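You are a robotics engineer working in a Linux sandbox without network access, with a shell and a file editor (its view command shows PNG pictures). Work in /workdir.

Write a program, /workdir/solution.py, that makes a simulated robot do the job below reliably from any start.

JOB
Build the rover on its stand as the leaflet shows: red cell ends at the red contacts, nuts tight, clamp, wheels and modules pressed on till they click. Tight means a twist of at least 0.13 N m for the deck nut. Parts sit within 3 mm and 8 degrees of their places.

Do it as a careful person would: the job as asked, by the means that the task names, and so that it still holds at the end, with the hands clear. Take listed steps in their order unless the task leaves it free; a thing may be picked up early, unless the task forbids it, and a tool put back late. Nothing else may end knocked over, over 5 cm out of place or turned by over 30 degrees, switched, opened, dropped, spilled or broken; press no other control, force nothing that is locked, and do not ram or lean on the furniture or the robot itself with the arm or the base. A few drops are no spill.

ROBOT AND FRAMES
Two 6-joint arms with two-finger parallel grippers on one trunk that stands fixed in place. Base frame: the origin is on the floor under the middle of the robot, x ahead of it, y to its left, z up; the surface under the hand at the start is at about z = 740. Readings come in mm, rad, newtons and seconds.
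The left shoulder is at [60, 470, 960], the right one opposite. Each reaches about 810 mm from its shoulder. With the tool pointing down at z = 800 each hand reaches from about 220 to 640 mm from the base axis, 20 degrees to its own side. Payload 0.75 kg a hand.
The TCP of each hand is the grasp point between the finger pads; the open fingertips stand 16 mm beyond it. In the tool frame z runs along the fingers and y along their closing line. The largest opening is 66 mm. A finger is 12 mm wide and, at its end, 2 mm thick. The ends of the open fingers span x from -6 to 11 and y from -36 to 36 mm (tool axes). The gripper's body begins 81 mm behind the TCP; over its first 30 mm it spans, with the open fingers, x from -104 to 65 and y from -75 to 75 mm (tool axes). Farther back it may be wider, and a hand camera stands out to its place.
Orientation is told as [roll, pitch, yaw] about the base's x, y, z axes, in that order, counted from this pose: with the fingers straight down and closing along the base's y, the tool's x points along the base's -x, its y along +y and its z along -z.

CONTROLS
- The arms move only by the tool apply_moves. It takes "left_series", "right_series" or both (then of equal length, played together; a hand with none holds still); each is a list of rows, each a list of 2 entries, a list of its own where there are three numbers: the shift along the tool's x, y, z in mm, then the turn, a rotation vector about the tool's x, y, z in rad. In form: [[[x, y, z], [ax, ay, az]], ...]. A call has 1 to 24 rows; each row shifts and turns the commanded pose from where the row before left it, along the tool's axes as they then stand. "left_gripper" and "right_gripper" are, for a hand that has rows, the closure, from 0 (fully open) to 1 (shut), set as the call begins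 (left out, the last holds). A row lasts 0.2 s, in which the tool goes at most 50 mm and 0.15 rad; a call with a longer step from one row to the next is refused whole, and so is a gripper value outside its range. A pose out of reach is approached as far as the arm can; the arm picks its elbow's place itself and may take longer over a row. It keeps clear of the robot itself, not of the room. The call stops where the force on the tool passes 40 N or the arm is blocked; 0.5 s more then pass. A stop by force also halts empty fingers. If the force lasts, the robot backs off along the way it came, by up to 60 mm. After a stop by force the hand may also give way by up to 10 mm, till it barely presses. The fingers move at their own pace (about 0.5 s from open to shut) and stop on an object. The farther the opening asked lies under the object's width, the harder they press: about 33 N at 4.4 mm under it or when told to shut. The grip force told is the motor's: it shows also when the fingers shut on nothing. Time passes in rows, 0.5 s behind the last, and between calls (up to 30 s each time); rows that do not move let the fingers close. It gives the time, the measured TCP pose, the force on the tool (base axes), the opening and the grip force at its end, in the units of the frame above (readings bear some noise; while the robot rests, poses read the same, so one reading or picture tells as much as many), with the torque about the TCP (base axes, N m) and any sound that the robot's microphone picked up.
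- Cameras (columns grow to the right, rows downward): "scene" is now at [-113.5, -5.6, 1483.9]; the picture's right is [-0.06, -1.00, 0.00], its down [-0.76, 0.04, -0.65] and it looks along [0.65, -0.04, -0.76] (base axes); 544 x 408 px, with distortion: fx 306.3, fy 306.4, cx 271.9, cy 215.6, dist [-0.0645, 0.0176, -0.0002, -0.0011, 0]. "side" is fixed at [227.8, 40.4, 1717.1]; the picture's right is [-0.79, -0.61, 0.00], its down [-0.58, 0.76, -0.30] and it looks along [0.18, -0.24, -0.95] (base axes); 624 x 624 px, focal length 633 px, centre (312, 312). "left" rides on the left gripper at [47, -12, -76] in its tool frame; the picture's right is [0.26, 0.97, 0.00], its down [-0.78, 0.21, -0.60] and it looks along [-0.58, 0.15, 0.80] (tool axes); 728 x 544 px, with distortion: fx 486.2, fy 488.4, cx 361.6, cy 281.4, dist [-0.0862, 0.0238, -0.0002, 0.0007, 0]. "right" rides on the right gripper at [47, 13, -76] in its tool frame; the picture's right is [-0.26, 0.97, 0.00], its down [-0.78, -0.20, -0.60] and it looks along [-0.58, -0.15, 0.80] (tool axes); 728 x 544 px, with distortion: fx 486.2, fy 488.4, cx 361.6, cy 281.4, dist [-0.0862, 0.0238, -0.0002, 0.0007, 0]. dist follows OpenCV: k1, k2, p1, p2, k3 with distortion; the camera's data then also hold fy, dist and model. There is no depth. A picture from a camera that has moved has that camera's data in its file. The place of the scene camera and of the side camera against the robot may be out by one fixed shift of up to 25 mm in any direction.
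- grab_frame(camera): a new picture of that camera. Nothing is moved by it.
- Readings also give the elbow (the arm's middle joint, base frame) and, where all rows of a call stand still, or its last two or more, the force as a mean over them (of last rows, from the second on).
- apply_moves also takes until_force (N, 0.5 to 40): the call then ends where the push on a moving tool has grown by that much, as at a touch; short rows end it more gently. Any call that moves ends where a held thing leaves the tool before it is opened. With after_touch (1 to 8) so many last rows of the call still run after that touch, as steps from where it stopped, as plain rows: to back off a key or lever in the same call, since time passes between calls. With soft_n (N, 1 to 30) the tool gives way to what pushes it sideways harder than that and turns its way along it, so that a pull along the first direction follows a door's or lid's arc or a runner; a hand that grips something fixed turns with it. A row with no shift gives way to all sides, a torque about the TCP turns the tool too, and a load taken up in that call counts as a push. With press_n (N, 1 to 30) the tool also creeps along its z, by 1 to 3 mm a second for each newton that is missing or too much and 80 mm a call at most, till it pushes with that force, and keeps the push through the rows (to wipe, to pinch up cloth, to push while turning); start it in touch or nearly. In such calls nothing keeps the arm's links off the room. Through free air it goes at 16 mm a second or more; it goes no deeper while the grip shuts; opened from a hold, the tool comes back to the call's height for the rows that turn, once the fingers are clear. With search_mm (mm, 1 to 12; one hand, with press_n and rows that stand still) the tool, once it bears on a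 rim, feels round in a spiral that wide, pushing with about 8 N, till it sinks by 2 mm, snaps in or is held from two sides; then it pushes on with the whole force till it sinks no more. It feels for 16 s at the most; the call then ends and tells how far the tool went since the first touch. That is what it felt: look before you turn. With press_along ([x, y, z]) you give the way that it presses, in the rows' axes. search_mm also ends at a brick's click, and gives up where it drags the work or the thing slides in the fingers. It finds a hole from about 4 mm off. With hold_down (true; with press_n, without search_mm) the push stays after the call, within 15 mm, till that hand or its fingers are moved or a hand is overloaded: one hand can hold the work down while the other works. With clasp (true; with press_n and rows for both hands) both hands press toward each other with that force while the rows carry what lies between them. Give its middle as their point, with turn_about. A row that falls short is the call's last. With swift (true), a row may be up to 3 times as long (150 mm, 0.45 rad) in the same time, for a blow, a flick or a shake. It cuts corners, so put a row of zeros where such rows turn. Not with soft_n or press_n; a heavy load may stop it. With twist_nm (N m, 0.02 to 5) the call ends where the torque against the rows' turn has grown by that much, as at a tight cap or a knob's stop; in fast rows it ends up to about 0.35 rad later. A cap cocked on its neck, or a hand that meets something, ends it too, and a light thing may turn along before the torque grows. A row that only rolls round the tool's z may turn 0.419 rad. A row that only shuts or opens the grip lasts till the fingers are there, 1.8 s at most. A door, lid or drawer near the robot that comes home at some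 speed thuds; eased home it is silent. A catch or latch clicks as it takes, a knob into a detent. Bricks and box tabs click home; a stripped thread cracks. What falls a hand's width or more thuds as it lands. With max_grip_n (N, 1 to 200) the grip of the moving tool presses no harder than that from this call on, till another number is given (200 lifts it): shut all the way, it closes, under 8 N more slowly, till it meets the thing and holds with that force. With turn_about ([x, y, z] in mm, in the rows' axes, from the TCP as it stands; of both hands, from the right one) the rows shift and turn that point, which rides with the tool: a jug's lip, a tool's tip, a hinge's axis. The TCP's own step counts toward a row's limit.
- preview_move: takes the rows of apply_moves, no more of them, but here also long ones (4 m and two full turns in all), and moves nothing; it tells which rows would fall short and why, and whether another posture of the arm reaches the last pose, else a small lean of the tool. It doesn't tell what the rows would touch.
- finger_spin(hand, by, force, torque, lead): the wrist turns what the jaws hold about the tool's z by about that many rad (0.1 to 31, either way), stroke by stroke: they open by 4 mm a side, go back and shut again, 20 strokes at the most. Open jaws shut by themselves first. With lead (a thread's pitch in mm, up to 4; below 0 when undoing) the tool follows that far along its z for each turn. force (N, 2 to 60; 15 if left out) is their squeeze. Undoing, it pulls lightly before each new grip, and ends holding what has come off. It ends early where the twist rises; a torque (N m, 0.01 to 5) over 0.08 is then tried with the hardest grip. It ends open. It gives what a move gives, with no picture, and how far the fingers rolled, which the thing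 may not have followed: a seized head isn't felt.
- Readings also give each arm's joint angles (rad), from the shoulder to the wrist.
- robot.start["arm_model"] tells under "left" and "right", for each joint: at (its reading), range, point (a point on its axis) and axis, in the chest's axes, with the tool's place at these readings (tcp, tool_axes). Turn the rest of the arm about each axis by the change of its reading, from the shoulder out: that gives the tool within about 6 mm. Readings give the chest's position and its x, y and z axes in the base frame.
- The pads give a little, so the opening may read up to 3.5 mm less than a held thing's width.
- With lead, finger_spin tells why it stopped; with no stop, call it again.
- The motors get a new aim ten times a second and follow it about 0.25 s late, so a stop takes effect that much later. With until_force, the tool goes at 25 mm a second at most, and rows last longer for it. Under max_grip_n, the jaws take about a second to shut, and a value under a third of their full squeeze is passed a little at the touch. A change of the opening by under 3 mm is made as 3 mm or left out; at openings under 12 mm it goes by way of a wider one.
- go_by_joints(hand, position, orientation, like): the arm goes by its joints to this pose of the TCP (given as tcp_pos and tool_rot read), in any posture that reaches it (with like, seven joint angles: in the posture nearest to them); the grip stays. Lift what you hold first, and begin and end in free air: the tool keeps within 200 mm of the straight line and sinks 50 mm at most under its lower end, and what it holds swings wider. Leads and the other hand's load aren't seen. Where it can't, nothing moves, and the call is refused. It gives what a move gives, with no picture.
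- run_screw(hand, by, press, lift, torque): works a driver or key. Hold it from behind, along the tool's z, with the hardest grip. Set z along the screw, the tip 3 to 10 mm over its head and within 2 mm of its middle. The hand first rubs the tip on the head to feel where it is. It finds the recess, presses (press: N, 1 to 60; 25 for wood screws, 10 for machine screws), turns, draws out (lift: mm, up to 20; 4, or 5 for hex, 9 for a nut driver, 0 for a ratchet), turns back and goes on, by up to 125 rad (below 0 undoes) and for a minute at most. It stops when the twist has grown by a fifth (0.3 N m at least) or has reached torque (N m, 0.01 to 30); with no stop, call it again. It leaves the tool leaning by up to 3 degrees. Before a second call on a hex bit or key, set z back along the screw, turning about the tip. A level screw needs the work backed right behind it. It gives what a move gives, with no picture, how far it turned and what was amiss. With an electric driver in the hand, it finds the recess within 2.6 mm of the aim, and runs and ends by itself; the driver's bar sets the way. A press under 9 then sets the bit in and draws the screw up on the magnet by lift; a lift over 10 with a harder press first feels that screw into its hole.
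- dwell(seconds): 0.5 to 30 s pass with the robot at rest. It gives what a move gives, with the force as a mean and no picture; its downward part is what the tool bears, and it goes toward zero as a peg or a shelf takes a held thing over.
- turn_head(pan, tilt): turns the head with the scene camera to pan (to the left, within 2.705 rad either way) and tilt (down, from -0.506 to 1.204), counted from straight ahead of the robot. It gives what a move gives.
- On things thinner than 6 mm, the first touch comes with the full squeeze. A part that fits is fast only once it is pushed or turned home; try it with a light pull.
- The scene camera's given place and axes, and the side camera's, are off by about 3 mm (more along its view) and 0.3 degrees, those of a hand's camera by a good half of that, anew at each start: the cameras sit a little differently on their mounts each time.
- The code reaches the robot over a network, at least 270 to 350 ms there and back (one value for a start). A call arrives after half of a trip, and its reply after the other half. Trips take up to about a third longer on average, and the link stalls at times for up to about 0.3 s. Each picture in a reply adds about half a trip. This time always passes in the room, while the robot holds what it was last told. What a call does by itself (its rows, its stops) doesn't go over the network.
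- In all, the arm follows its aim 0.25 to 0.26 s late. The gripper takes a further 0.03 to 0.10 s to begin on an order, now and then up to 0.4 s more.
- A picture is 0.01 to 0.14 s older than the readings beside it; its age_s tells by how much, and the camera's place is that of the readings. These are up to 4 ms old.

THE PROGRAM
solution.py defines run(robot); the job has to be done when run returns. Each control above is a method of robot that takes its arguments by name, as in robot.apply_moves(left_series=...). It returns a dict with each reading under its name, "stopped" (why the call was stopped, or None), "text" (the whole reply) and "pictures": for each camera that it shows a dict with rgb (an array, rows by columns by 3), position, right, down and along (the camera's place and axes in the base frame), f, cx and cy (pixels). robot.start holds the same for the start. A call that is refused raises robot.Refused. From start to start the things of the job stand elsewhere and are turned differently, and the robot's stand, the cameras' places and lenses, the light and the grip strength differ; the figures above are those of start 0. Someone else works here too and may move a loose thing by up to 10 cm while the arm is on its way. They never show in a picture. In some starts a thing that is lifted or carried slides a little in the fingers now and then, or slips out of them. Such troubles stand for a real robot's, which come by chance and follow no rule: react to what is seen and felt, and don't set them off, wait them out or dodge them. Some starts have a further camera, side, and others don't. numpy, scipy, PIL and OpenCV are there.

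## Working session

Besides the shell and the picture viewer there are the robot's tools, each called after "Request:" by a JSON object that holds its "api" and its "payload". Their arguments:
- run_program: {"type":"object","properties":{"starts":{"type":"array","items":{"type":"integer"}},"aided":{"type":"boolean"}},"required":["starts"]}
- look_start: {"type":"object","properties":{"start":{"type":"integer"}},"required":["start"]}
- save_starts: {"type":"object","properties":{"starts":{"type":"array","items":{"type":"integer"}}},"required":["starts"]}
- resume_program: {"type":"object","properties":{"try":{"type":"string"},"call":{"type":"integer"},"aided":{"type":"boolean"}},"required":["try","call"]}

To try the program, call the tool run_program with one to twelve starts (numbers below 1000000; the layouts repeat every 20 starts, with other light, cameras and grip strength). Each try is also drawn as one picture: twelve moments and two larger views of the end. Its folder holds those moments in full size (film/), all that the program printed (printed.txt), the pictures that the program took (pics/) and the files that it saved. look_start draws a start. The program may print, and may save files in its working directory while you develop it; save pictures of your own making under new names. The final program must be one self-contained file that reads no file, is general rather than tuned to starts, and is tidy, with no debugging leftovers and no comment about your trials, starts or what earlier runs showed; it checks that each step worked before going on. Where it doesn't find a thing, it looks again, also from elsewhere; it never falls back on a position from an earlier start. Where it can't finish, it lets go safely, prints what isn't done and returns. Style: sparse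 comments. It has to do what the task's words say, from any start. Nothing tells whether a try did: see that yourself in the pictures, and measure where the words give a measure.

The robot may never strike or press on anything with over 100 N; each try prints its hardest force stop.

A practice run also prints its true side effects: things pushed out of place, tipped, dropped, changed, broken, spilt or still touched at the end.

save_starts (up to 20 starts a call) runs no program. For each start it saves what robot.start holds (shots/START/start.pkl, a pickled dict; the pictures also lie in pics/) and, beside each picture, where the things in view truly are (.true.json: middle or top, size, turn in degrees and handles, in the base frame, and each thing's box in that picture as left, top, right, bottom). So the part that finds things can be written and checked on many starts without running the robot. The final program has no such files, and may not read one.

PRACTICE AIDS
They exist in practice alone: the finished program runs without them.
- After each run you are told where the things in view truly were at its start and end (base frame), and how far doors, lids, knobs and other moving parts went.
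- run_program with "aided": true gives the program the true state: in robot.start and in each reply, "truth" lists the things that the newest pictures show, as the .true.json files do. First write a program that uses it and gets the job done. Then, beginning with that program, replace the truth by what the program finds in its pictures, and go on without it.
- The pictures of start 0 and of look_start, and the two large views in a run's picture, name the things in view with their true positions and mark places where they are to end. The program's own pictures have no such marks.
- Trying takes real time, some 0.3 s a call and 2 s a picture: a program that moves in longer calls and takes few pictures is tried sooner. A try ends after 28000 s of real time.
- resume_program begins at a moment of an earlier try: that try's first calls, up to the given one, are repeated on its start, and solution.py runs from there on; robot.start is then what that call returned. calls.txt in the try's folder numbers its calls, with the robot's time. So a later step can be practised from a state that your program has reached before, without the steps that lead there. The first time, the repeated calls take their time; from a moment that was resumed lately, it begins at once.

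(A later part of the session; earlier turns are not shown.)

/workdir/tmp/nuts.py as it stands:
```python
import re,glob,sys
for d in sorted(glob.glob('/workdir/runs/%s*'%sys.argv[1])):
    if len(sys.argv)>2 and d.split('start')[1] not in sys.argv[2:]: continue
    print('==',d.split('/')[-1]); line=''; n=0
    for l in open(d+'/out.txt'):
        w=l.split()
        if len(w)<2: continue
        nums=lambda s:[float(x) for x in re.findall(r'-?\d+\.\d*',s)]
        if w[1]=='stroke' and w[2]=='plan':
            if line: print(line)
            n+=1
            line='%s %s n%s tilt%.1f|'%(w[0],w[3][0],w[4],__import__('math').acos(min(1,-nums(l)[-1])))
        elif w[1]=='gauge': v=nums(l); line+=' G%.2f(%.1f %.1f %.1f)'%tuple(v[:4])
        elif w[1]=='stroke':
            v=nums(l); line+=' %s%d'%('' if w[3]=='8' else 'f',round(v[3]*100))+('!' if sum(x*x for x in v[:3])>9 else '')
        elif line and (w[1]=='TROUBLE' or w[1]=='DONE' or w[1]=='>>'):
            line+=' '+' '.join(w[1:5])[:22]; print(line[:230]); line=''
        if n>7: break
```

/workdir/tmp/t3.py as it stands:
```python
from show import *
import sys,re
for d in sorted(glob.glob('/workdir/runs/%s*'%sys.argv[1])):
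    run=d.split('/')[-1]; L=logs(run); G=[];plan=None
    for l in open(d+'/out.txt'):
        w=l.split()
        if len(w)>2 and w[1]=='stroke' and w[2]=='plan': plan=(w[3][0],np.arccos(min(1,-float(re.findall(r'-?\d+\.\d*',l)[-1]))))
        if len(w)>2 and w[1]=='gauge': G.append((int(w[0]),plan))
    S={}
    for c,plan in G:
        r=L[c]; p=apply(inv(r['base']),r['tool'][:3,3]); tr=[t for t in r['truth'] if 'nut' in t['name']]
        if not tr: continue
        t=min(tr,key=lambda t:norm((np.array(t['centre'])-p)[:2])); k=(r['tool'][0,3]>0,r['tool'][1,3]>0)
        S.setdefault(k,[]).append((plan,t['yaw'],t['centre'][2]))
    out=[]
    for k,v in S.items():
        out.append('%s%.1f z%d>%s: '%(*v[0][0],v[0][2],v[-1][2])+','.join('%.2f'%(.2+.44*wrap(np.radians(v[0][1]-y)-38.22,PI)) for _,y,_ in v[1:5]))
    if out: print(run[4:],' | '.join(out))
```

Request:
{"api": "run_program", "payload": {"starts": [500,503,505,506,508,510,513,514,518,521,523,530], "aided": true}}

```text
start 500: the program ran to its end; ended at 2692 s after 1366 calls; force stops 0; side effects: none; picture: runs/037_start500/film.png
truly, at the start (base frame, mm): gear motor middle [446.0, 9.0, 759.0], turned 167.0 degrees; rover cell middle [526.0, 10.0, 757.0], turned 9.0 degrees; gear motor middle [446.0, -289.0, 759.0], turned 13.0 degrees; rover cell middle [566.0, 10.0, 757.0], turned -171.0 degrees; deck spacer middle [555.0, -401.0, 765.0], turned 28.0 degrees; deck spacer middle [407.0, -462.0, 765.0], turned -79.0 degrees; deck spacer middle [306.0, -341.0, 746.0], turned -88.0 degrees; deck spacer middle [378.0, -413.0, 765.0], turned 166.0 degrees; rover deck middle [483.0, 135.0, 772.0], turned -90.0 degrees; rover wheel middle [372.0, 2.0, 774.0], turned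 77.0 degrees; rover wheel middle [372.0, -282.0, 774.0], turned 104.0 degrees; motor clamp middle [570.0, -232.0, 753.0], turned 98.0 degrees; deck nut middle [412.0, -350.0, 754.0], turned -90.0 degrees; deck nut middle [412.0, -400.0, 754.0], turned -90.0 degrees; deck nut middle [364.0, -350.0, 754.0], turned -90.0 degrees; deck nut middle [337.0, -467.0, 754.0], turned -151.0 degrees
truly, at the end (base frame, mm): gear motor middle [489.0, -91.0, 783.0], turned 90.0 degrees; rover cell middle [440.0, -141.0, 781.0], turned -180.0 degrees; gear motor middle [489.0, -191.0, 783.0], turned 90.0 degrees; rover cell middle [405.0, -141.0, 781.0], turned 0.0 degrees; deck spacer middle [534.0, -175.0, 789.0], turned 42.0 degrees; deck spacer middle [389.0, -97.0, 789.0], turned 157.0 degrees; deck spacer middle [534.0, -107.0, 789.0], turned -129.0 degrees; deck spacer middle [388.0, -184.0, 789.0], turned 102.0 degrees; rover deck middle [461.0, -141.0, 818.0], turned -90.0 degrees; rover wheel middle [505.0, -75.0, 783.0], turned 177.0 degrees; rover wheel middle [505.0, -207.0, 783.0], turned 131.0 degrees; motor clamp middle [505.0, -141.0, 799.0], turned -90.0 degrees; deck nut middle [534.0, -175.0, 815.0], turned 128.0 degrees; deck nut middle [388.0, -184.0, 815.0], turned -134.0 degrees; deck nut middle [534.0, -107.0, 815.0], turned 164.0 degrees; deck nut middle [388.0, -96.0, 815.0], turned -96.0 degrees
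The rover is built.

start 503: the program ran to its end; ended at 2815 s after 1394 calls; force stops 0; side effects: none; picture: runs/037_start503/film.png
truly, at the start (base frame, mm): gear motor middle [396.0, 209.0, 759.0], turned 167.0 degrees; rover cell middle [476.0, 210.0, 757.0], turned 9.0 degrees; gear motor middle [396.0, -89.0, 759.0], turned 13.0 degrees; rover cell middle [516.0, 210.0, 757.0], turned -171.0 degrees; deck spacer middle [523.0, -176.0, 765.0], turned -88.0 degrees; deck spacer middle [374.0, -288.0, 765.0], turned -16.0 degrees; deck spacer middle [420.0, -155.0, 765.0], turned -90.0 degrees; deck spacer middle [398.0, -322.0, 757.0], turned -61.0 degrees; rover deck middle [433.0, 335.0, 772.0], turned -90.0 degrees; rover wheel middle [322.0, 202.0, 774.0], turned 73.0 degrees; rover wheel middle [322.0, -82.0, 774.0], turned 109.0 degrees; motor clamp middle [541.0, 17.0, 753.0], turned 85.0 degrees; deck nut middle [362.0, -150.0, 754.0], turned -90.0 degrees; deck nut middle [392.0, -221.0, 754.0], turned -97.0 degrees; deck nut middle [314.0, -150.0, 754.0], turned -90.0 degrees; deck nut middle [314.0, -200.0, 754.0], turned -90.0 degrees
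truly, at the end (base frame, mm): gear motor middle [441.0, 110.0, 783.0], turned 89.0 degrees; rover cell middle [390.0, 61.0, 781.0], turned 178.0 degrees; gear motor middle [439.0, 11.0, 783.0], turned 89.0 degrees; rover cell middle [354.0, 62.0, 781.0], turned -1.0 degrees; deck spacer middle [484.0, 94.0, 789.0], turned 71.0 degrees; deck spacer middle [339.0, 18.0, 789.0], turned 27.0 degrees; deck spacer middle [484.0, 26.0, 789.0], turned -137.0 degrees; deck spacer middle [339.0, 105.0, 789.0], turned 63.0 degrees; rover deck middle [411.0, 61.0, 818.0], turned -90.0 degrees; rover wheel middle [457.0, 126.0, 783.0], turned 80.0 degrees; rover wheel middle [454.0, -5.0, 783.0], turned 94.0 degrees; motor clamp middle [455.0, 60.0, 799.0], turned 89.0 degrees; deck nut middle [484.0, 26.0, 815.0], turned 134.0 degrees; deck nut middle [339.0, 106.0, 815.0], turned 48.0 degrees; deck nut middle [485.0, 94.0, 815.0], turned -58.0 degrees; deck nut middle [338.0, 18.0, 815.0], turned 173.0 degrees
Once more: the clamp lay otherwise.
Once more: the clamp lay otherwise.
Once more: stopped in row 5 (left hand): the held thing left the tool; the commanded pose is now the measured one.
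Once more: the driver was not where it should be.
Once more: the range sensor lay otherwise.
The rover is built.

start 505: the program ran to its end; ended at 2764 s after 1406 calls; force stops 0; side effects: none; picture: runs/037_start505/film.png
truly, at the start (base frame, mm): gear motor middle [446.0, 109.0, 759.0], turned 167.0 degrees; rover cell middle [526.0, 110.0, 757.0], turned 24.0 degrees; gear motor middle [446.0, -189.0, 759.0], turned 12.0 degrees; rover cell middle [566.0, 110.0, 757.0], turned -156.0 degrees; deck spacer middle [349.0, -282.0, 765.0], turned 175.0 degrees; deck spacer middle [471.0, -382.0, 765.0], turned -39.0 degrees; deck spacer middle [408.0, -284.0, 765.0], turned 150.0 degrees; deck spacer middle [355.0, -419.0, 757.0], turned 131.0 degrees; rover deck middle [483.0, 235.0, 772.0], turned -90.0 degrees; rover wheel middle [372.0, 102.0, 774.0], turned 84.0 degrees; rover wheel middle [372.0, -182.0, 774.0], turned 97.0 degrees; motor clamp middle [560.0, -205.0, 753.0], turned -90.0 degrees; deck nut middle [465.0, -272.0, 754.0], turned -178.0 degrees; deck nut middle [450.0, -333.0, 754.0], turned 65.0 degrees; deck nut middle [364.0, -250.0, 754.0], turned -90.0 degrees; deck nut middle [342.0, -368.0, 754.0], turned 21.0 degrees
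truly, at the end (base frame, mm): gear motor middle [489.0, 10.0, 783.0], turned 90.0 degrees; rover cell middle [440.0, -39.0, 781.0], turned 179.0 degrees; rover cell middle [404.0, -39.0, 781.0], turned -1.0 degrees; deck spacer middle [534.0, -6.0, 789.0], turned -125.0 degrees; deck spacer middle [388.0, -83.0, 789.0], turned 54.0 degrees; deck spacer middle [534.0, -74.0, 789.0], turned -172.0 degrees; deck spacer middle [388.0, 5.0, 789.0], turned -38.0 degrees; rover deck middle [461.0, -40.0, 818.0], turned -91.0 degrees; rover wheel middle [505.0, 26.0, 783.0], turned 129.0 degrees; rover wheel middle [504.0, -106.0, 783.0], turned 111.0 degrees; motor clamp middle [505.0, -40.0, 799.0], turned -90.0 degrees; deck nut middle [533.0, -74.0, 815.0], turned 133.0 degrees; deck nut middle [387.0, -83.0, 815.0], turned -151.0 degrees; deck nut middle [534.0, -6.0, 815.0], turned 112.0 degrees; deck nut middle [388.0, 5.0, 815.0], turned 73.0 degrees; controller module middle [504.0, -41.0, 817.0], turned -91.0 degrees
Once more: stopped in row 5 (right hand): the held thing left the tool; the commanded pose is now the measured one.
Once more: the spacer was not where it should be.
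The rover is built.

start 506: the program ran to its end; ended at 2982 s after 1499 calls; force stops 0; side effects: none; picture: runs/037_start506/film.png
truly, at the start (base frame, mm): gear motor middle [496.0, 59.0, 759.0], turned 167.0 degrees; rover cell middle [576.0, 60.0, 757.0], turned 11.0 degrees; gear motor middle [496.0, -239.0, 759.0], turned 13.0 degrees; rover cell middle [616.0, 60.0, 757.0], turned -169.0 degrees; deck spacer middle [593.0, -367.0, 765.0], turned -63.0 degrees; deck spacer middle [494.0, -358.0, 765.0], turned -5.0 degrees; deck spacer middle [520.0, -305.0, 765.0], turned -90.0 degrees; deck spacer middle [465.0, -504.0, 757.0], turned -91.0 degrees; rover deck middle [533.0, 185.0, 772.0], turned -90.0 degrees; rover wheel middle [422.0, 52.0, 774.0], turned 76.0 degrees; rover wheel middle [422.0, -232.0, 774.0], turned 105.0 degrees; motor clamp middle [531.0, -178.0, 753.0], turned -10.0 degrees; deck nut middle [462.0, -300.0, 754.0], turned -90.0 degrees; deck nut middle [462.0, -350.0, 754.0], turned -90.0 degrees; deck nut middle [391.0, -294.0, 754.0], turned -173.0 degrees; deck nut middle [401.0, -362.0, 754.0], turned -2.0 degrees
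truly, at the end (base frame, mm): gear motor middle [541.0, -40.0, 783.0], turned 89.0 degrees; rover cell middle [491.0, -88.0, 781.0], turned 179.0 degrees; gear motor middle [539.0, -139.0, 783.0], turned 89.0 degrees; rover cell middle [455.0, -88.0, 781.0], turned -1.0 degrees; deck spacer middle [585.0, -56.0, 789.0], turned -97.0 degrees; deck spacer middle [439.0, -132.0, 789.0], turned -37.0 degrees; deck spacer middle [584.0, -124.0, 789.0], turned -9.0 degrees; deck spacer middle [440.0, -44.0, 789.0], turned 45.0 degrees; rover deck middle [512.0, -88.0, 818.0], turned -90.0 degrees; rover wheel middle [557.0, -24.0, 783.0], turned 176.0 degrees; rover wheel middle [555.0, -155.0, 783.0], turned 126.0 degrees; deck nut middle [584.0, -124.0, 815.0], turned 81.0 degrees; deck nut middle [438.0, -132.0, 815.0], turned -155.0 degrees; deck nut middle [585.0, -56.0, 815.0], turned -10.0 degrees; deck nut middle [439.0, -44.0, 815.0], turned -94.0 degrees; controller module middle [555.0, -89.0, 817.0], turned -90.0 degrees
Once more: the cell was not where it should be.
Once more: the cell lay otherwise.
Once more: stopped in row 1 (right hand): the held thing left the tool; the commanded pose is now the measured one.
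Once more: the spacer was not where it should be.
The rover is built.

start 508: the program ran to its end; ended at 2560 s after 1285 calls; force stops 0; side effects: none; picture: runs/037_start508/film.png
truly, at the start (base frame, mm): gear motor middle [446.0, 9.0, 759.0], turned 167.0 degrees; rover cell middle [526.0, 10.0, 757.0], turned 8.0 degrees; gear motor middle [446.0, -289.0, 759.0], turned 13.0 degrees; rover cell middle [566.0, 10.0, 757.0], turned -172.0 degrees; deck spacer middle [558.0, -407.0, 765.0], turned 36.0 degrees; deck spacer middle [473.0, -498.0, 757.0], turned -23.0 degrees; deck spacer middle [470.0, -355.0, 765.0], turned -90.0 degrees; deck spacer middle [435.0, -471.0, 765.0], turned -18.0 degrees; rover deck middle [483.0, 135.0, 772.0], turned -90.0 degrees; rover wheel middle [372.0, 2.0, 774.0], turned 72.0 degrees; rover wheel middle [372.0, -282.0, 774.0], turned 109.0 degrees; motor clamp middle [562.0, -290.0, 753.0], turned 76.0 degrees; deck nut middle [423.0, -354.0, 754.0], turned 100.0 degrees; deck nut middle [412.0, -400.0, 754.0], turned -90.0 degrees; deck nut middle [364.0, -350.0, 754.0], turned -90.0 degrees; deck nut middle [336.0, -451.0, 754.0], turned 148.0 degrees
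truly, at the end (base frame, mm): gear motor middle [490.0, -90.0, 783.0], turned 90.0 degrees; rover cell middle [441.0, -139.0, 781.0], turned 180.0 degrees; gear motor middle [488.0, -189.0, 783.0], turned 89.0 degrees; rover cell middle [404.0, -139.0, 781.0], turned 0.0 degrees; deck spacer middle [535.0, -106.0, 789.0], turned 111.0 degrees; deck spacer middle [389.0, -94.0, 789.0], turned 22.0 degrees; deck spacer middle [534.0, -174.0, 789.0], turned 108.0 degrees; deck spacer middle [389.0, -182.0, 789.0], turned 113.0 degrees; rover deck middle [461.0, -139.0, 818.0], turned -91.0 degrees; rover wheel middle [506.0, -74.0, 783.0], turned 177.0 degrees; rover wheel middle [504.0, -205.0, 783.0], turned 114.0 degrees; motor clamp middle [506.0, -140.0, 799.0], turned 89.0 degrees; deck nut middle [534.0, -174.0, 815.0], turned 74.0 degrees; deck nut middle [388.0, -182.0, 815.0], turned 106.0 degrees; deck nut middle [535.0, -106.0, 815.0], turned 130.0 degrees; deck nut middle [389.0, -94.0, 815.0], turned -11.0 degrees
Once more: the range sensor lay otherwise.
The rover is built.

start 510: the program ran to its end; ended at 3141 s after 1583 calls; force stops 0; side effects: none; picture: runs/037_start510/film.png
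truly, at the start (base frame, mm): gear motor middle [546.0, 159.0, 759.0], turned 167.0 degrees; rover cell middle [626.0, 160.0, 757.0], turned 9.0 degrees; gear motor middle [546.0, -139.0, 759.0], turned 13.0 degrees; rover cell middle [666.0, 160.0, 757.0], turned -171.0 degrees; deck spacer middle [667.0, -251.0, 765.0], turned 25.0 degrees; deck spacer middle [604.0, -349.0, 757.0], turned 156.0 degrees; deck spacer middle [455.0, -183.0, 765.0], turned 124.0 degrees; deck spacer middle [520.0, -312.0, 765.0], turned 26.0 degrees; rover deck middle [583.0, 285.0, 772.0], turned -90.0 degrees; rover wheel middle [472.0, 152.0, 774.0], turned 77.0 degrees; rover wheel middle [472.0, -132.0, 774.0], turned 104.0 degrees; motor clamp middle [633.0, -105.0, 753.0], turned -132.0 degrees; deck nut middle [514.0, -189.0, 754.0], turned 77.0 degrees; deck nut middle [525.0, -265.0, 754.0], turned 165.0 degrees; deck nut middle [472.0, -233.0, 754.0], turned -55.0 degrees; deck nut middle [449.0, -328.0, 754.0], turned -44.0 degrees
truly, at the end (base frame, mm): gear motor middle [558.0, 52.0, 783.0], turned 90.0 degrees; rover cell middle [507.0, 4.0, 781.0], turned 180.0 degrees; gear motor middle [557.0, -47.0, 783.0], turned 89.0 degrees; rover cell middle [472.0, 4.0, 781.0], turned 180.0 degrees; deck spacer middle [602.0, -32.0, 789.0], turned 52.0 degrees; deck spacer middle [456.0, 48.0, 789.0], turned 174.0 degrees; deck spacer middle [602.0, 36.0, 789.0], turned 154.0 degrees; deck spacer middle [456.0, -41.0, 789.0], turned 135.0 degrees; rover deck middle [528.0, 2.0, 818.0], turned -91.0 degrees; rover wheel middle [574.0, 68.0, 783.0], turned 126.0 degrees; rover wheel middle [573.0, -63.0, 783.0], turned 105.0 degrees; motor clamp middle [573.0, 3.0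, 799.0], turned -90.0 degrees; deck nut middle [602.0, -32.0, 815.0], turned -50.0 degrees; deck nut middle [456.0, -41.0, 815.0], turned 33.0 degrees; deck nut middle [602.0, 36.0, 815.0], turned 3.0 degrees; deck nut middle [456.0, 47.0, 815.0], turned 81.0 degrees
Once more: the motor lay otherwise.
Once more: the motor was not where it should be.
The rover is built.

start 513: the program ran to its end; ended at 3470 s after 1703 calls; force stops 0; side effects: none; picture: runs/037_start513/film.png
truly, at the start (base frame, mm): gear motor middle [496.0, 109.0, 759.0], turned 167.0 degrees; rover cell middle [576.0, 110.0, 757.0], turned 19.0 degrees; gear motor middle [496.0, -189.0, 759.0], turned 12.0 degrees; rover cell middle [616.0, 110.0, 757.0], turned -161.0 degrees; deck spacer middle [576.0, -223.0, 765.0], turned 46.0 degrees; deck spacer middle [557.0, -449.0, 757.0], turned 92.0 degrees; deck spacer middle [471.0, -284.0, 765.0], turned 30.0 degrees; deck spacer middle [402.0, -334.0, 765.0], turned 174.0 degrees; rover deck middle [533.0, 235.0, 772.0], turned -90.0 degrees; rover wheel middle [422.0, 102.0, 774.0], turned 81.0 degrees; rover wheel middle [422.0, -182.0, 774.0], turned 100.0 degrees; motor clamp middle [610.0, -205.0, 753.0], turned -90.0 degrees; deck nut middle [462.0, -250.0, 754.0], turned -90.0 degrees; deck nut middle [506.0, -360.0, 754.0], turned -37.0 degrees; deck nut middle [389.0, -234.0, 754.0], turned -89.0 degrees; deck nut middle [386.0, -369.0, 754.0], turned -159.0 degrees
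truly, at the end (base frame, mm): gear motor middle [532.0, 13.0, 783.0], turned 90.0 degrees; rover cell middle [482.0, -36.0, 781.0], turned 180.0 degrees; gear motor middle [531.0, -87.0, 783.0], turned 90.0 degrees; rover cell middle [446.0, -36.0, 781.0], turned 0.0 degrees; deck spacer middle [576.0, -71.0, 789.0], turned 19.0 degrees; deck spacer middle [430.0, 7.0, 789.0], turned -104.0 degrees; deck spacer middle [576.0, -3.0, 789.0], turned -15.0 degrees; deck spacer middle [430.0, -80.0, 789.0], turned -125.0 degrees; rover deck middle [503.0, -37.0, 818.0], turned -90.0 degrees; rover wheel middle [548.0, 29.0, 783.0], turned 118.0 degrees; rover wheel middle [547.0, -103.0, 783.0], turned 53.0 degrees; motor clamp middle [547.0, -37.0, 799.0], turned -90.0 degrees; deck nut middle [576.0, -71.0, 815.0], turned -2.0 degrees; deck nut middle [430.0, -81.0, 815.0], turned -125.0 degrees; deck nut middle [576.0, -3.0, 815.0], turned -7.0 degrees; deck nut middle [430.0, 7.0, 815.0], turned 23.0 degrees
Once more: the controller lay otherwise.
Once more: the motor lay otherwise.
The rover is built.

start 514: the program ran to its end; ended at 2872 s after 1378 calls; force stops 0; side effects: none; picture: runs/037_start514/film.png
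truly, at the start (base frame, mm): gear motor middle [446.0, 209.0, 759.0], turned 167.0 degrees; rover cell middle [526.0, 210.0, 757.0], turned 8.0 degrees; gear motor middle [446.0, -89.0, 759.0], turned 13.0 degrees; rover cell middle [566.0, 210.0, 757.0], turned -172.0 degrees; deck spacer middle [512.0, -155.0, 765.0], turned -90.0 degrees; deck spacer middle [387.0, -241.0, 765.0], turned -83.0 degrees; deck spacer middle [556.0, -202.0, 765.0], turned -157.0 degrees; deck spacer middle [432.0, -350.0, 757.0], turned 93.0 degrees; rover deck middle [483.0, 335.0, 772.0], turned -90.0 degrees; rover wheel middle [372.0, 202.0, 774.0], turned 74.0 degrees; rover wheel middle [372.0, -82.0, 774.0], turned 108.0 degrees; motor clamp middle [537.0, -65.0, 753.0], turned 110.0 degrees; deck nut middle [412.0, -150.0, 754.0], turned -90.0 degrees; deck nut middle [425.0, -268.0, 754.0], turned -170.0 degrees; deck nut middle [330.0, -152.0, 754.0], turned -13.0 degrees; deck nut middle [364.0, -200.0, 754.0], turned -90.0 degrees
truly, at the end (base frame, mm): gear motor middle [489.0, 110.0, 783.0], turned 90.0 degrees; rover cell middle [439.0, 61.0, 781.0], turned 176.0 degrees; gear motor middle [489.0, 11.0, 783.0], turned 90.0 degrees; rover cell middle [404.0, 61.0, 781.0], turned 0.0 degrees; deck spacer middle [533.0, 27.0, 789.0], turned -85.0 degrees; deck spacer middle [388.0, 17.0, 789.0], turned -37.0 degrees; deck spacer middle [534.0, 95.0, 789.0], turned 127.0 degrees; deck spacer middle [388.0, 104.0, 789.0], turned -175.0 degrees; rover deck middle [461.0, 60.0, 818.0], turned -90.0 degrees; rover wheel middle [505.0, 126.0, 783.0], turned 87.0 degrees; rover wheel middle [505.0, -5.0, 783.0], turned 6.0 degrees; motor clamp middle [505.0, 60.0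, 799.0], turned 90.0 degrees; deck nut middle [534.0, 26.0, 815.0], turned 128.0 degrees; deck nut middle [388.0, 105.0, 815.0], turned 60.0 degrees; deck nut middle [534.0, 94.0, 815.0], turned -44.0 degrees; deck nut middle [388.0, 17.0, 815.0], turned 113.0 degrees
Once more: the fingers came off the nut.
The rover is built.

start 518: the program ran to its end; ended at 3395 s after 1737 calls; force stops 0; side effects: none; picture: runs/037_start518/film.png
truly, at the start (base frame, mm): gear motor middle [546.0, 159.0, 759.0], turned 167.0 degrees; rover cell middle [626.0, 160.0, 757.0], turned 13.0 degrees; gear motor middle [546.0, -139.0, 759.0], turned 13.0 degrees; rover cell middle [666.0, 160.0, 757.0], turned -167.0 degrees; deck spacer middle [549.0, -204.0, 765.0], turned 166.0 degrees; deck spacer middle [509.0, -303.0, 765.0], turned 92.0 degrees; deck spacer middle [584.0, -180.0, 765.0], turned 8.0 degrees; deck spacer middle [533.0, -365.0, 746.0], turned -179.0 degrees; rover deck middle [583.0, 285.0, 772.0], turned -90.0 degrees; rover wheel middle [472.0, 152.0, 774.0], turned 78.0 degrees; rover wheel middle [472.0, -132.0, 774.0], turned 103.0 degrees; motor clamp middle [669.0, -122.0, 753.0], turned 103.0 degrees; deck nut middle [512.0, -200.0, 754.0], turned -90.0 degrees; deck nut middle [512.0, -250.0, 754.0], turned -90.0 degrees; deck nut middle [464.0, -200.0, 754.0], turned -90.0 degrees; deck nut middle [464.0, -250.0, 754.0], turned -90.0 degrees
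truly, at the end (base frame, mm): gear motor middle [559.0, 55.0, 783.0], turned 90.0 degrees; rover cell middle [509.0, 5.0, 781.0], turned 179.0 degrees; gear motor middle [559.0, -45.0, 783.0], turned 90.0 degrees; rover cell middle [474.0, 6.0, 781.0], turned 180.0 degrees; deck spacer middle [604.0, 39.0, 789.0], turned 153.0 degrees; deck spacer middle [458.0, -39.0, 789.0], turned -166.0 degrees; deck spacer middle [604.0, -29.0, 789.0], turned 31.0 degrees; deck spacer middle [457.0, 49.0, 789.0], turned -10.0 degrees; rover deck middle [530.0, 5.0, 818.0], turned -90.0 degrees; rover wheel middle [575.0, 71.0, 783.0], turned 88.0 degrees; rover wheel middle [575.0, -61.0, 783.0], turned 104.0 degrees; motor clamp middle [575.0, 5.0, 799.0], turned 90.0 degrees; deck nut middle [604.0, -29.0, 815.0], turned 122.0 degrees; deck nut middle [458.0, 49.0, 815.0], turned -168.0 degrees; deck nut middle [604.0, 39.0, 815.0], turned 80.0 degrees; deck nut middle [458.0, -39.0, 815.0], turned -46.0 degrees
Once more: stopped in row 5 (right hand): the held thing left the tool; the commanded pose is now the measured one.
Once more: the spacer was not where it should be.
Once more: the spacer lay otherwise.
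The rover is built.

start 521: the program ran to its end; ended at 2691 s after 1338 calls; force stops 0; side effects: none; picture: runs/037_start521/film.png
truly, at the start (base frame, mm): gear motor middle [396.0, 109.0, 759.0], turned 167.0 degrees; rover cell middle [476.0, 110.0, 757.0], turned 10.0 degrees; gear motor middle [396.0, -189.0, 759.0], turned 13.0 degrees; rover cell middle [516.0, 110.0, 757.0], turned -170.0 degrees; deck spacer middle [502.0, -296.0, 765.0], turned -16.0 degrees; deck spacer middle [313.0, -373.0, 765.0], turned -1.0 degrees; deck spacer middle [452.0, -282.0, 765.0], turned 70.0 degrees; deck spacer middle [406.0, -442.0, 757.0], turned -56.0 degrees; rover deck middle [433.0, 235.0, 772.0], turned -90.0 degrees; rover wheel middle [322.0, 102.0, 774.0], turned 75.0 degrees; rover wheel middle [322.0, -182.0, 774.0], turned 106.0 degrees; motor clamp middle [493.0, -167.0, 753.0], turned 75.0 degrees; deck nut middle [362.0, -250.0, 754.0], turned -90.0 degrees; deck nut middle [350.0, -398.0, 750.0], turned -33.0 degrees; deck nut middle [314.0, -250.0, 754.0], turned -90.0 degrees; deck nut middle [314.0, -300.0, 754.0], turned -90.0 degrees
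truly, at the end (base frame, mm): gear motor middle [440.0, 10.0, 783.0], turned 90.0 degrees; rover cell middle [391.0, -39.0, 781.0], turned 179.0 degrees; gear motor middle [439.0, -89.0, 783.0], turned 89.0 degrees; rover cell middle [355.0, -39.0, 781.0], turned -1.0 degrees; deck spacer middle [485.0, -6.0, 789.0], turned -5.0 degrees; deck spacer middle [338.0, -83.0, 789.0], turned 146.0 degrees; deck spacer middle [484.0, -74.0, 789.0], turned -78.0 degrees; deck spacer middle [339.0, 5.0, 789.0], turned 123.0 degrees; rover deck middle [411.0, -40.0, 818.0], turned -91.0 degrees; rover wheel middle [456.0, 26.0, 783.0], turned 84.0 degrees; rover wheel middle [455.0, -106.0, 783.0], turned 89.0 degrees; motor clamp middle [456.0, -40.0, 799.0], turned 90.0 degrees; deck nut middle [484.0, -74.0, 815.0], turned 115.0 degrees; deck nut middle [339.0, 5.0, 815.0], turned 140.0 degrees; deck nut middle [485.0, -6.0, 815.0], turned 131.0 degrees; deck nut middle [338.0, -83.0, 815.0], turned -118.0 degrees
Once more: the motor was not where it should be.
The rover is built.

start 523: the program ran to its end; ended at 2689 s after 1326 calls; force stops 0; side effects: none; picture: runs/037_start523/film.png
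truly, at the start (base frame, mm): gear motor middle [396.0, 209.0, 759.0], turned 167.0 degrees; rover cell middle [476.0, 210.0, 757.0], turned 9.0 degrees; gear motor middle [396.0, -89.0, 759.0], turned 13.0 degrees; rover cell middle [516.0, 210.0, 757.0], turned -171.0 degrees; deck spacer middle [523.0, -176.0, 765.0], turned -88.0 degrees; deck spacer middle [374.0, -288.0, 765.0], turned -16.0 degrees; deck spacer middle [420.0, -155.0, 765.0], turned -90.0 degrees; deck spacer middle [398.0, -322.0, 757.0], turned -61.0 degrees; rover deck middle [433.0, 335.0, 772.0], turned -90.0 degrees; rover wheel middle [322.0, 202.0, 774.0], turned 73.0 degrees; rover wheel middle [322.0, -82.0, 774.0], turned 109.0 degrees; motor clamp middle [541.0, 17.0, 753.0], turned 85.0 degrees; deck nut middle [362.0, -150.0, 754.0], turned -90.0 degrees; deck nut middle [392.0, -221.0, 754.0], turned -97.0 degrees; deck nut middle [314.0, -150.0, 754.0], turned -90.0 degrees; deck nut middle [314.0, -200.0, 754.0], turned -90.0 degrees
truly, at the end (base frame, mm): gear motor middle [441.0, 110.0, 783.0], turned 90.0 degrees; rover cell middle [391.0, 61.0, 781.0], turned 173.0 degrees; gear motor middle [440.0, 10.0, 783.0], turned 89.0 degrees; rover cell middle [355.0, 62.0, 781.0], turned -1.0 degrees; deck spacer middle [486.0, 93.0, 789.0], turned -87.0 degrees; deck spacer middle [339.0, 17.0, 789.0], turned 48.0 degrees; deck spacer middle [484.0, 26.0, 789.0], turned -145.0 degrees; deck spacer middle [339.0, 105.0, 789.0], turned -47.0 degrees; rover deck middle [411.0, 61.0, 818.0], turned -91.0 degrees; rover wheel middle [457.0, 126.0, 783.0], turned 57.0 degrees; rover wheel middle [455.0, -6.0, 783.0], turned 81.0 degrees; motor clamp middle [456.0, 60.0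, 799.0], turned 89.0 degrees; deck nut middle [484.0, 26.0, 815.0], turned 99.0 degrees; deck nut middle [339.0, 105.0, 815.0], turned 78.0 degrees; deck nut middle [485.0, 94.0, 815.0], turned -145.0 degrees; deck nut middle [338.0, 17.0, 815.0], turned -111.0 degrees
Once more: the range sensor lay otherwise.
The rover is built.

start 530: the program ran to its end; ended at 3285 s after 1585 calls; force stops 0; side effects: none; picture: runs/037_start530/film.png
truly, at the start (base frame, mm): gear motor middle [546.0, 159.0, 759.0], turned 167.0 degrees; rover cell middle [626.0, 160.0, 757.0], turned 9.0 degrees; gear motor middle [546.0, -139.0, 759.0], turned 13.0 degrees; rover cell middle [666.0, 160.0, 757.0], turned -171.0 degrees; deck spacer middle [667.0, -251.0, 765.0], turned 25.0 degrees; deck spacer middle [604.0, -348.0, 757.0], turned 156.0 degrees; deck spacer middle [455.0, -183.0, 765.0], turned 124.0 degrees; deck spacer middle [520.0, -312.0, 765.0], turned 27.0 degrees; rover deck middle [583.0, 285.0, 772.0], turned -90.0 degrees; rover wheel middle [472.0, 152.0, 774.0], turned 77.0 degrees; rover wheel middle [472.0, -132.0, 774.0], turned 104.0 degrees; motor clamp middle [633.0, -105.0, 753.0], turned -132.0 degrees; deck nut middle [514.0, -189.0, 754.0], turned 77.0 degrees; deck nut middle [525.0, -265.0, 754.0], turned 165.0 degrees; deck nut middle [472.0, -233.0, 754.0], turned -55.0 degrees; deck nut middle [449.0, -328.0, 754.0], turned -44.0 degrees
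truly, at the end (base frame, mm): gear motor middle [573.0, 57.0, 783.0], turned 91.0 degrees; rover cell middle [525.0, 7.0, 781.0], turned 176.0 degrees; gear motor middle [575.0, -42.0, 783.0], turned 91.0 degrees; rover cell middle [489.0, 6.0, 781.0], turned -179.0 degrees; deck spacer middle [620.0, -26.0, 789.0], turned -33.0 degrees; deck spacer middle [473.0, 50.0, 789.0], turned -53.0 degrees; deck spacer middle [618.0, 42.0, 789.0], turned 129.0 degrees; deck spacer middle [474.0, -39.0, 789.0], turned 96.0 degrees; rover deck middle [546.0, 7.0, 818.0], turned -89.0 degrees; rover wheel middle [589.0, 74.0, 783.0], turned 109.0 degrees; rover wheel middle [592.0, -58.0, 783.0], turned 85.0 degrees; motor clamp middle [590.0, 8.0, 799.0], turned -89.0 degrees; deck nut middle [620.0, -26.0, 815.0], turned -46.0 degrees; deck nut middle [474.0, -38.0, 815.0], turned -56.0 degrees; deck nut middle [618.0, 42.0, 815.0], turned -100.0 degrees; deck nut middle [472.0, 50.0, 815.0], turned -96.0 degrees
Once more: the controller was not where it should be.
The rover is built.
```

```bash
cd /workdir; for s in 510 518 530 523; do echo == $s; grep -n -E "plan cell|DONE cell|DONE wheel|inspect|DONE spacer" runs/037_start$s/out.txt | sed -n '/DONE wheel/,/DONE spacer/p' | cut -c1-200 | head -12; done; cat show.py; grep -n "CELL" src/e_kit.py
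```

```text
== 510
237:339 DONE wheel
274:379 inspect (238, np.float64(0.58), array([ 0.05, -0.09, -0.34,  0.1 , 13.33,  0.  ])) (237, np.float64(0.6), array([ 0.3 , -0.12, -0.38,  0.17, 16.67, -0.07]))
275:379 DONE wheel
277:379 plan cell left True (np.float64(2.2595844828574285), 0) 0.0 [ 0.25  0.18 -0.95] [ 0.25 -0.17 -0.95] [-20.48  -0.25  33.1 ] [-12.23   0.     2.49]
302:413 inspect (179, np.float64(0.8), array([ 0.02,  0.67, -0.32, -0.48, -0.79, -0.  ])) (199, np.float64(0.8), array([ -0.45,   0.72,  -0.21,  -1.39, -11.82,  -0.  ]))
303:413 DONE cell
305:413 plan cell left True (np.float64(2.2012572306831695), 0) 0.0 [ 0.26 -0.01 -0.97] [ 0.26 -0.   -0.97] [-56.59   0.18  33.1 ] [13.   0.   4.7]
331:447 inspect (192, np.float64(0.72), array([ 0.  ,  0.77, -0.55, -0.7 , -0.02,  0.  ])) (193, np.float64(0.72), array([-0.15,  0.81, -0.65, -1.65, -3.36,  0.01]))
332:447 DONE cell
360:478 inspect (60, np.float64(0.34), array([-0.23, -0.1 ,  0.03,  0.53, -1.63, -0.  ])) (60, np.float64(0.35), array([ -0.22,  -0.26,   0.57, -10.91,   1.11,  -0.  ]))
361:478 DONE spacer
== 518
283:449 DONE wheel
326:493 inspect (242, np.float64(0.56), array([-0.2 , -0.03, -0.24,  3.37, 15.14, -0.  ])) (242, np.float64(0.56), array([-0.41, -0.02, -0.19,  3.45, 17.69, -0.03]))
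327:493 DONE wheel
329:493 plan cell left True (np.float64(2.203796354656811), 0) 0.0 [ 0.25  0.17 -0.95] [ 0.25 -0.17 -0.95] [-20.54   0.12  33.1 ] [-12.23   0.    -5.51]
355:529 inspect (158, np.float64(0.79), array([-0.04,  0.74,  0.07, -0.2 ,  5.91,  0.  ])) (158, np.float64(0.79), array([-0.23,  0.76,  0.09,  0.11,  7.94,  0.01]))
356:529 DONE cell
358:529 plan cell left True (np.float64(2.053947278186133), 0) 0.0 [ 0.26 -0.   -0.97] [ 0.26 -0.   -0.97] [-56.52   0.46  33.1 ] [13.  -0.   3.3]
387:565 inspect (175, np.float64(0.6), array([-0.03,  0.67, -0.38,  1.18,  0.91,  0.  ])) (165, np.float64(0.69), array([ 1.16,  0.78, -1.02,  0.67,  1.4 , -0.  ]))
388:565 DONE cell
420:601 inspect (60, np.float64(0.34), array([ 0.55,  0.21, -0.04, -1.61,  3.99, -0.  ])) (61, np.float64(0.33), array([ 1.1 ,  0.38,  1.32, -1.25, -9.73, -0.01]))
421:601 DONE spacer
== 530
250:390 DONE wheel
292:433 inspect (245, np.float64(0.63), array([-0.01, -0.24,  0.26,  5.16,  6.63, -0.  ])) (245, np.float64(0.63), array([ 0.01, -0.25,  0.26,  5.77,  8.16, -0.05]))
293:433 DONE wheel
295:433 plan cell left True (np.float64(2.1424501191679903), 0) 0.0 [ 0.25  0.17 -0.95] [ 0.25 -0.17 -0.95] [-20.44  -0.17  33.1 ] [12.23  0.   -5.51]
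329:475 inspect (141, np.float64(0.76), array([ 0.2 ,  0.48,  0.47,  0.57, -3.5 ,  0.  ])) (141, np.float64(0.79), array([ 0.59,  0.46,  0.53,  0.67,  3.02, -0.01]))
330:475 DONE cell
332:475 plan cell left True (np.float64(2.213796439346666), 0) 0.0 [ 0.26 -0.01 -0.97] [ 0.26 -0.   -0.97] [-57.16   0.93  33.1 ] [-13.    0.    4.7]
360:513 inspect (175, np.float64(0.78), array([-0.13,  0.34, -0.46,  1.77,  3.67,  0.  ])) (172, np.float64(0.79), array([-0.25,  0.37, -0.44,  1.44,  3.71,  0.01]))
361:513 DONE cell
393:550 inspect (60, np.float64(0.36), array([ 0.43,  0.22, -0.02, -1.71,  3.16,  0.  ])) (60, np.float64(0.37), array([0.6 , 0.38, 0.93, 1.06, 3.3 , 0.01]))
394:550 DONE spacer
== 523
146:181 DONE wheel
181:217 inspect (118, np.float64(0.78), array([-0.01, -0.21,  0.23,  1.71,  8.49,  0.  ])) (118, np.float64(0.82), array([ 0.08, -0.23,  0.67,  1.92, 30.5 , -0.22]))
182:217 DONE wheel
184:217 plan cell left True (np.float64(0.6975931723377704), 0) 0.0 [-0.  0. -1.] [-0.  0. -1.] [-20.42  -0.26  33.1 ] [10.   0.   4.7]
210:251 inspect (191, np.float64(0.64), array([ 0.22, -0.09, -0.32,  0.52,  0.5 , -0.  ])) (191, np.float64(0.71), array([ 1.79, -0.29,  0.4 ,  4.33, 24.28,  0.01]))
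211:251 DONE cell
213:251 plan cell left True (np.float64(1.4294656093516753), 0) 0.0 [ 0.26 -0.17 -0.95] [ 0.    0.17 -0.98] [-56.62   0.3   33.1 ] [12.23  0.    2.49]
238:285 inspect (178, np.float64(0.69), array([ 0.24, -0.49,  0.25,  0.31, -2.5 , -0.  ])) (178, np.float64(0.73), array([ 1.17, -0.57,  0.47,  1.7 , 16.32, -0.02]))
239:285 DONE cell
267:318 inspect (61, np.float64(0.33), array([-0.21, -0.02,  0.02,  0.06, -1.46, -0.  ])) (60, np.float64(0.35), array([-0.38,  0.01, -0.11,  2.13,  4.99,  0.02]))
268:318 DONE spacer
"""show.py RUN call... [-z zoom] [-r radius] [-n (no overlay too)] [-a at kind]"""
from lib import *
import argparse
KINDS={k.name:k for k in KIT}
def logs(run):
    d=sorted(glob.glob('/workdir/runs/%s*'%run))[0]; out={}
    with open(d+'/views.log','rb') as f:
        while True:
            try: r=pickle.load(f)
            except EOFError: break
            out[r['call']]=r
    pics=sorted(p for p in glob.glob(d+'/pics/*.png') if not os.path.basename(p).startswith('000') and ('left' in p or 'right' in p))
    pics.sort(key=lambda p:int(os.path.basename(p).split('_')[0]))
    skip=max(range(len(pics)-len(out)+1),key=lambda k:(sum(r['hand'] in os.path.basename(p) for r,p in zip(out.values(),pics[k:])),k))
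    for r,p in zip(out.values(),pics[skip:]): r['pic']=p
    return out
def view_of(r):
    j=json.load(open(r['pic'][:-4]+'.json')); j['rgb']=cv2.imread(r['pic'])[...,::-1]
    v=View(j); v.T=r['T']; v.raw=j['rgb']
    for hull, side in itertools.product(FINGER_HULLS, BOTH):
        P = (np.array(hull) + [0, r['width'] / 2, 0]) * [1, side, 1]
        P = (P[:, None, None] + (P[:, None] - P[:, None, None]) * np.linspace(0, 1, 8)[:, None]).reshape(-1, 3)
        o = cv2.convexHull(np.clip(v.pixel(apply(inv(r['mount']), P)), -9000, 9000).astype(np.int32))
        cv2.fillConvexPoly(v.free, o, 0); cv2.polylines(v.free, [o], True, 0, 14)
    return v
def bodies_of(r): return [(KINDS[n].shape,T) for n,T,_ in r['parts']]
def state(run,tag):
    import lib
    g=lib.__dict__
    if '_U' not in g:
        keep=g['note']; exec(open('/workdir/exp/dev.py').read(),g); g['note']=lambda *a:print(*a) if g.get('LOUD') else None
    u=g['_U'](open(sorted(glob.glob('/workdir/runs/%s*'%run))[0]+'/state_%s.pkl'%tag,'rb')); u.robot=None
    g.setdefault('Worker',g['Builder']); w,S,n=u.load(); w.chassis.kind=BODY; w.finder.table=getattr(w,'_table',ORIGIN); w.seats=S
    return w,S,n
if __name__=='__main__':
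    a=argparse.ArgumentParser(); a.add_argument('run'); a.add_argument('calls',type=int,nargs='+'); a.add_argument('-z',type=float,default=1); a.add_argument('-r',type=int,default=0)
    a.add_argument('-n',action='store_true'); a.add_argument('-p',action='store_true'); a.add_argument('-c',type=int,default=2); a.add_argument('-g',type=float,default=1); a.add_argument('-a',type=float,nargs=3); a=a.parse_args()
    L=logs(a.run); ims=[]
    for c in a.calls:
        r=L[c]; v=view_of(r); B=[(MAT,ORIGIN),(CHASSIS,r.get('chassis',ORIGIN))]+([(KINDS[r['load'][0]].shape,r['load'][1])] if r['load'] else [])
        B+=[b for b in bodies_of(r) if norm(v.project(b[1][:3,3])-v.middle)<600 and apply(inv(v.T),b[1][:3,3])[2]>30]
        crop=(np.array(a.a) if a.a else apply(r['tool'],[3,0,12]),a.r) if a.r else None
        if a.n or a.p: ims.append(draw(v,[],scale=a.z,img=v.raw,crop=crop,gain=a.g))
        if not a.p: ims.append(draw(v,B,scale=a.z,img=v.raw,crop=crop,gain=a.g,cols=[(0,255,255),(0,255,255),(255,0,255) if r['load'] else (0,255,0)]+[(0,255,0)]*30))
    mont(ims,'/workdir/tmp/m.png',a.c,1)
11:CELL_SEATS = {-21.: -1, -57.: 1}
64:        for x, red in CELL_SEATS.items():
146:CELL = Kind('cell', Shape(rod((0, 0), (-32.3, 21), 9, ORANGE) + rod((0, 0), (21, 32.3), 9, RED)
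```

```bash
cd /workdir; python3 tmp/nuts.py 037 | sed -E 's/G0[^)]*\)( -?[0-9]+!?)+/ /' | cut -c1-170; ./py tmp/t3.py 037; grep -l -i crack runs/037*/out.txt
```

```text
== 037_start500
580 r n52 tilt0.0|   f4 f3 f4 f5 f6 f7 f3 f12 f12! f23 f32 f30 f19 G0.43(1.1 -0.1 0.3) DONE nut
740 r n23 tilt0.3|   f7 f13 f28 f23 f17 f27 f25 f28 G0.50(0.0 0.2 0.4) DONE nut
911 r n53 tilt0.0|   f13 f22 f19 f21 f26 f25 f18! f18 G0.43(0.1 -0.1 0.5) DONE nut
1065 r n52 tilt0.0|   f6 f22 f26! f31 f25 f25! f17! f22! G0.52(0.0 -0.1 0.5) DONE nut
== 037_start503
533 l n21 tilt0.4|   f-5 f3 f6 f22 f21! f19 f19 f16 G0.51(0.1 -1.5 0.5) DONE nut
692 l n52 tilt0.0|   f16 f6 f20 f24 f25 f25 f24 f24 G0.51(0.1 -0.0 0.4) DONE nut
870 l n52 tilt0.0|   f16 f20 f26 f18 f12 f13 f15 f14 f17 G0.44(-0.4 0.1 0.5) DONE nut
1018 l n52 tilt0.0|   f17 f21 f27 f21 f19 f24 f24 f21 G0.51(-0.1 -0.1 0.4) DONE nut
== 037_start505
583 r n20 tilt0.4|   f1 f0 f12 f19 f21 f21 f25! f18 G0.50(0.5 1.1 0.3) DONE nut
742 r n16 tilt0.7|   f-7 f-4 f3 f15 f14 f17 f15 f18 G0.47(0.1 0.2 0.3) DONE nut
915 r n52 tilt0.0|   f15 f19 f25 f22 f24 f26 f22 f28 G0.43(-0.1 0.1 0.4) DONE nut
1079 l n52 tilt0.0|   f12 f27 f25 f29 f25 f26 f22 f26 G0.50(-0.1 0.0 0.4) DONE nut
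== 037_start506
649 r n16 tilt0.4|   f-7 f-7 f1 f-4 f3 f5 f18 f17 f23 f25 G0.50(0.7 0.0 0.5) DONE nut
811 r n15 tilt0.7|   f-3 f-1 f12 f17 f17 f11 f16 f16 G0.47(0.1 0.1 0.5) DONE nut
999 r n52 tilt0.0|   f11 f19 f22 f24 f26 f28 f20 f28 G0.41(0.1 -0.1 0.6) DONE nut
1149 r n52 tilt0.0|   f13 f24 f31 f27 f25 f24 f24 f25 G0.50(0.0 -0.1 0.4) DONE nut
== 037_start508
550 r n52 tilt0.0|   f19 f29 f31 f34 f31 f29 f25 f25 G0.44(0.2 0.0 0.3) DONE nut
687 r n23 tilt0.3|   f3 f24 f24 f17 f21 f16 f15 f16 G0.51(0.1 -0.1 0.2) DONE nut
865 r n52 tilt0.0|   f16 f22 f29 f24 f23 f22 f23 f16 G0.43(0.1 -0.1 0.5) DONE nut
998 r n52 tilt0.0|   f8 f26 f29 f25 f22 f24 f22 f15 G0.52(0.0 -0.1 0.5) DONE nut
== 037_start510
676 r n12 tilt0.4|   f-4 f-1 f-1 f4 f26 f18 f26 f22 G0.51(0.9 -0.0 0.3) DONE nut
891 l n18 tilt0.6|   f-10 f5 f24 f23 f15 f11 f14 f12 G0.50(-0.3 0.1 0.6) DONE nut
1055 r n52 tilt0.0|   f17 f26 f27! f27 f25! f25! f21! f23! G0.46(0.1 0.1 0.5) DONE nut
1216 l n52 tilt0.0|   f12 f26 f21 f24 f26 f26 f27 f28 G0.49(0.0 -0.1 0.5) DONE nut
== 037_start513
769 r n19 tilt0.4|   f-4 f3 f15 f19 f18 f14 f15 f17 G0.46(1.2 0.8 0.6) DONE nut
927 r n15 tilt0.7|   f-7 f9 f8 f15 f16 f22 f21 f5 G0.52(0.0 0.0 0.6) DONE nut
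1116 r n52 tilt0.0|   f12 f21 f24 f23 f21 f27 f22 f21 G0.46(-0.1 -0.0 0.6) DONE nut
1269 l n52 tilt0.0|   f18 f16 f23 f18 f19 f15 f21 f22 G0.51(-0.0 -0.1 0.5) DONE nut
== 037_start514
586 l n17 tilt0.6|   f-3 f-4 f2 f15 f10! TROUBLE the fingers ca
708 l n17 tilt0.6| G0.48(-0.8 0.7 0.0) f10 f14 f14 f12 f18 f14 f15 f10 G0.48(-0.5 -0.7 0.2) DONE nut
780 l n21 tilt0.3|   f-6 f-1 f3 f18 f22! f18 f15 f13 G0.47(-0.2 -0.1 0.5) DONE nut
940 l n52 tilt0.0|   f23 f10 f13 f19 f18 f17 f18 f15 G0.48(-0.1 0.1 0.6) DONE nut
1084 l n53 tilt0.0|   f3 f14 f15 f14 f23 f21 f21 f16 f23 G0.51(-0.1 -0.0 0.4) DONE nut
== 037_start518
788 r n18 tilt0.5|   f0 f-3 f-8 f2 f8 f12 f16 f15! f18! f18 G0.50(0.2 -0.2 0.5) DONE nut
944 l n18 tilt0.6|   f-10 f10 f19 f2 f16 f10 f9 f15 G0.52(-0.1 0.3 0.3) DONE nut
1118 r n52 tilt0.0|   f17 f11 f15 f14 f16 f14 f11 f15 f22 f22 f20 G0.45(0.1 0.1 0.4) DONE nut
1283 l n52 tilt0.0|   f15 f27 f28 f24 f19 f24 f24 f19 G0.52(0.0 -0.0 0.4) DONE nut
== 037_start521
532 r n52 tilt0.0|   f14! f18 f21 f23 f26 f21 f19 f22 G0.43(1.0 1.0 0.4) DONE nut
681 r n19 tilt0.5|   f9 f14 f22 f15 f16 f20 f16 f18 G0.50(-0.0 0.1 0.5) DONE nut
829 r n53 tilt0.0|   f13 f21 f25 f28 f27 f25 f24 f21 G0.48(0.1 -0.1 0.4) DONE nut
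980 l n52 tilt0.0|   f17 f26 f13 f14 f14 f13 f17 f14 f17 f18 f18 f20 G0.43(-0.1 -0.1 0.1) DONE nut
== 037_start523
508 l n21 tilt0.4|   f3 f5 f14! f20 f18 f24 f20 f16 G0.49(-0.4 -0.6 0.4) DONE nut
663 l n52 tilt0.0|   f13! f17 f21 f21 f21 f21 f21 f22 G0.51(0.1 -0.1 0.3) DONE nut
816 l n52 tilt0.0|   f12 f21 f24 f24 f22 f26 f22 f29 G0.45(-0.0 0.1 0.5) DONE nut
959 l n52 tilt0.0|   f15 f13 f25 f24 f20 f18 f25 f21 G0.50(-0.1 -0.0 0.3) DONE nut
== 037_start530
747 r n17 tilt0.6|   f-2 f-5 f13 f2 f6 f16 f13 f18 G0.52(1.1 0.7 0.4) DONE nut
887 l n18 tilt0.6|   f-3 f0 f14 f2 f3 f8 f6 f12 f16 f10 f18 G0.50(-0.4 -0.2 0.5) DONE nut
1035 r n53 tilt0.0|   f3! f0 f3 f0 f0 f8 f10 f14 f17 f28! f24 f24 G0.53(0.1 -0.1 0.5) DONE nut
1205 l n52 tilt0.0|   f17 f21 f22 f25 f23 f25 f22 f28 G0.51(-0.1 -0.1 0.5) DONE nut
start500 r0.0 z820>815.0: 0.24 | r0.3 z820>815.0: 0.26 | r0.0 z820>815.0: 0.19 | r0.0 z820>815.0: 0.24
start503 l0.4 z820>815.0: 0.24 | l0.0 z820>815.0: 0.25 | l0.0 z820>815.0: 0.37 | l0.0 z820>815.0: 0.27
start505 r0.4 z820>815.0: 0.25 | r0.7 z820>815.0: 0.25 | r0.0 z820>815.0: 0.25 | l0.0 z820>815.0: 0.25
start506 r0.4 z820>815.0: 0.26 | r0.7 z820>815.0: 0.29 | r0.0 z820>815.0: 0.25 | r0.0 z820>815.0: 0.25
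start508 r0.0 z820>815.0: 0.29 | r0.3 z820>815.0: 0.24 | r0.0 z820>815.0: 0.25 | r0.0 z820>815.0: 0.25
start510 r0.4 z820>815.0: 0.26 | l0.6 z820>815.0: 0.27 | r0.0 z820>815.0: 0.25 | l0.0 z820>815.0: 0.27
start513 r0.4 z820>815.0: 0.22 | r0.7 z820>815.0: 0.25 | r0.0 z820>815.0: 0.24 | l0.0 z820>815.0: 0.26
start514 l0.6 z820>815.0: 0.18,0.29 | l0.3 z820>815.0: 0.20 | l0.0 z820>815.0: 0.26 | l0.0 z820>815.0: 0.26
start518 r0.5 z820>815.0: 0.22 | l0.6 z820>815.0: 0.39 | r0.0 z820>815.0: 0.25 | l0.0 z820>815.0: 0.25
start521 r0.0 z820>815.0: 0.25 | r0.5 z820>815.0: 0.26 | r0.0 z820>815.0: 0.24 | l0.0 z820>815.0: 0.28
start523 l0.4 z820>815.0: 0.37 | l0.0 z820>815.0: 0.22 | l0.0 z820>815.0: 0.25 | l0.0 z820>815.0: 0.26
start530 r0.6 z820>815.0: 0.27 | l0.6 z820>815.0: 0.27 | r0.0 z820>815.0: 0.23 | l0.0 z820>815.0: 0.25
```

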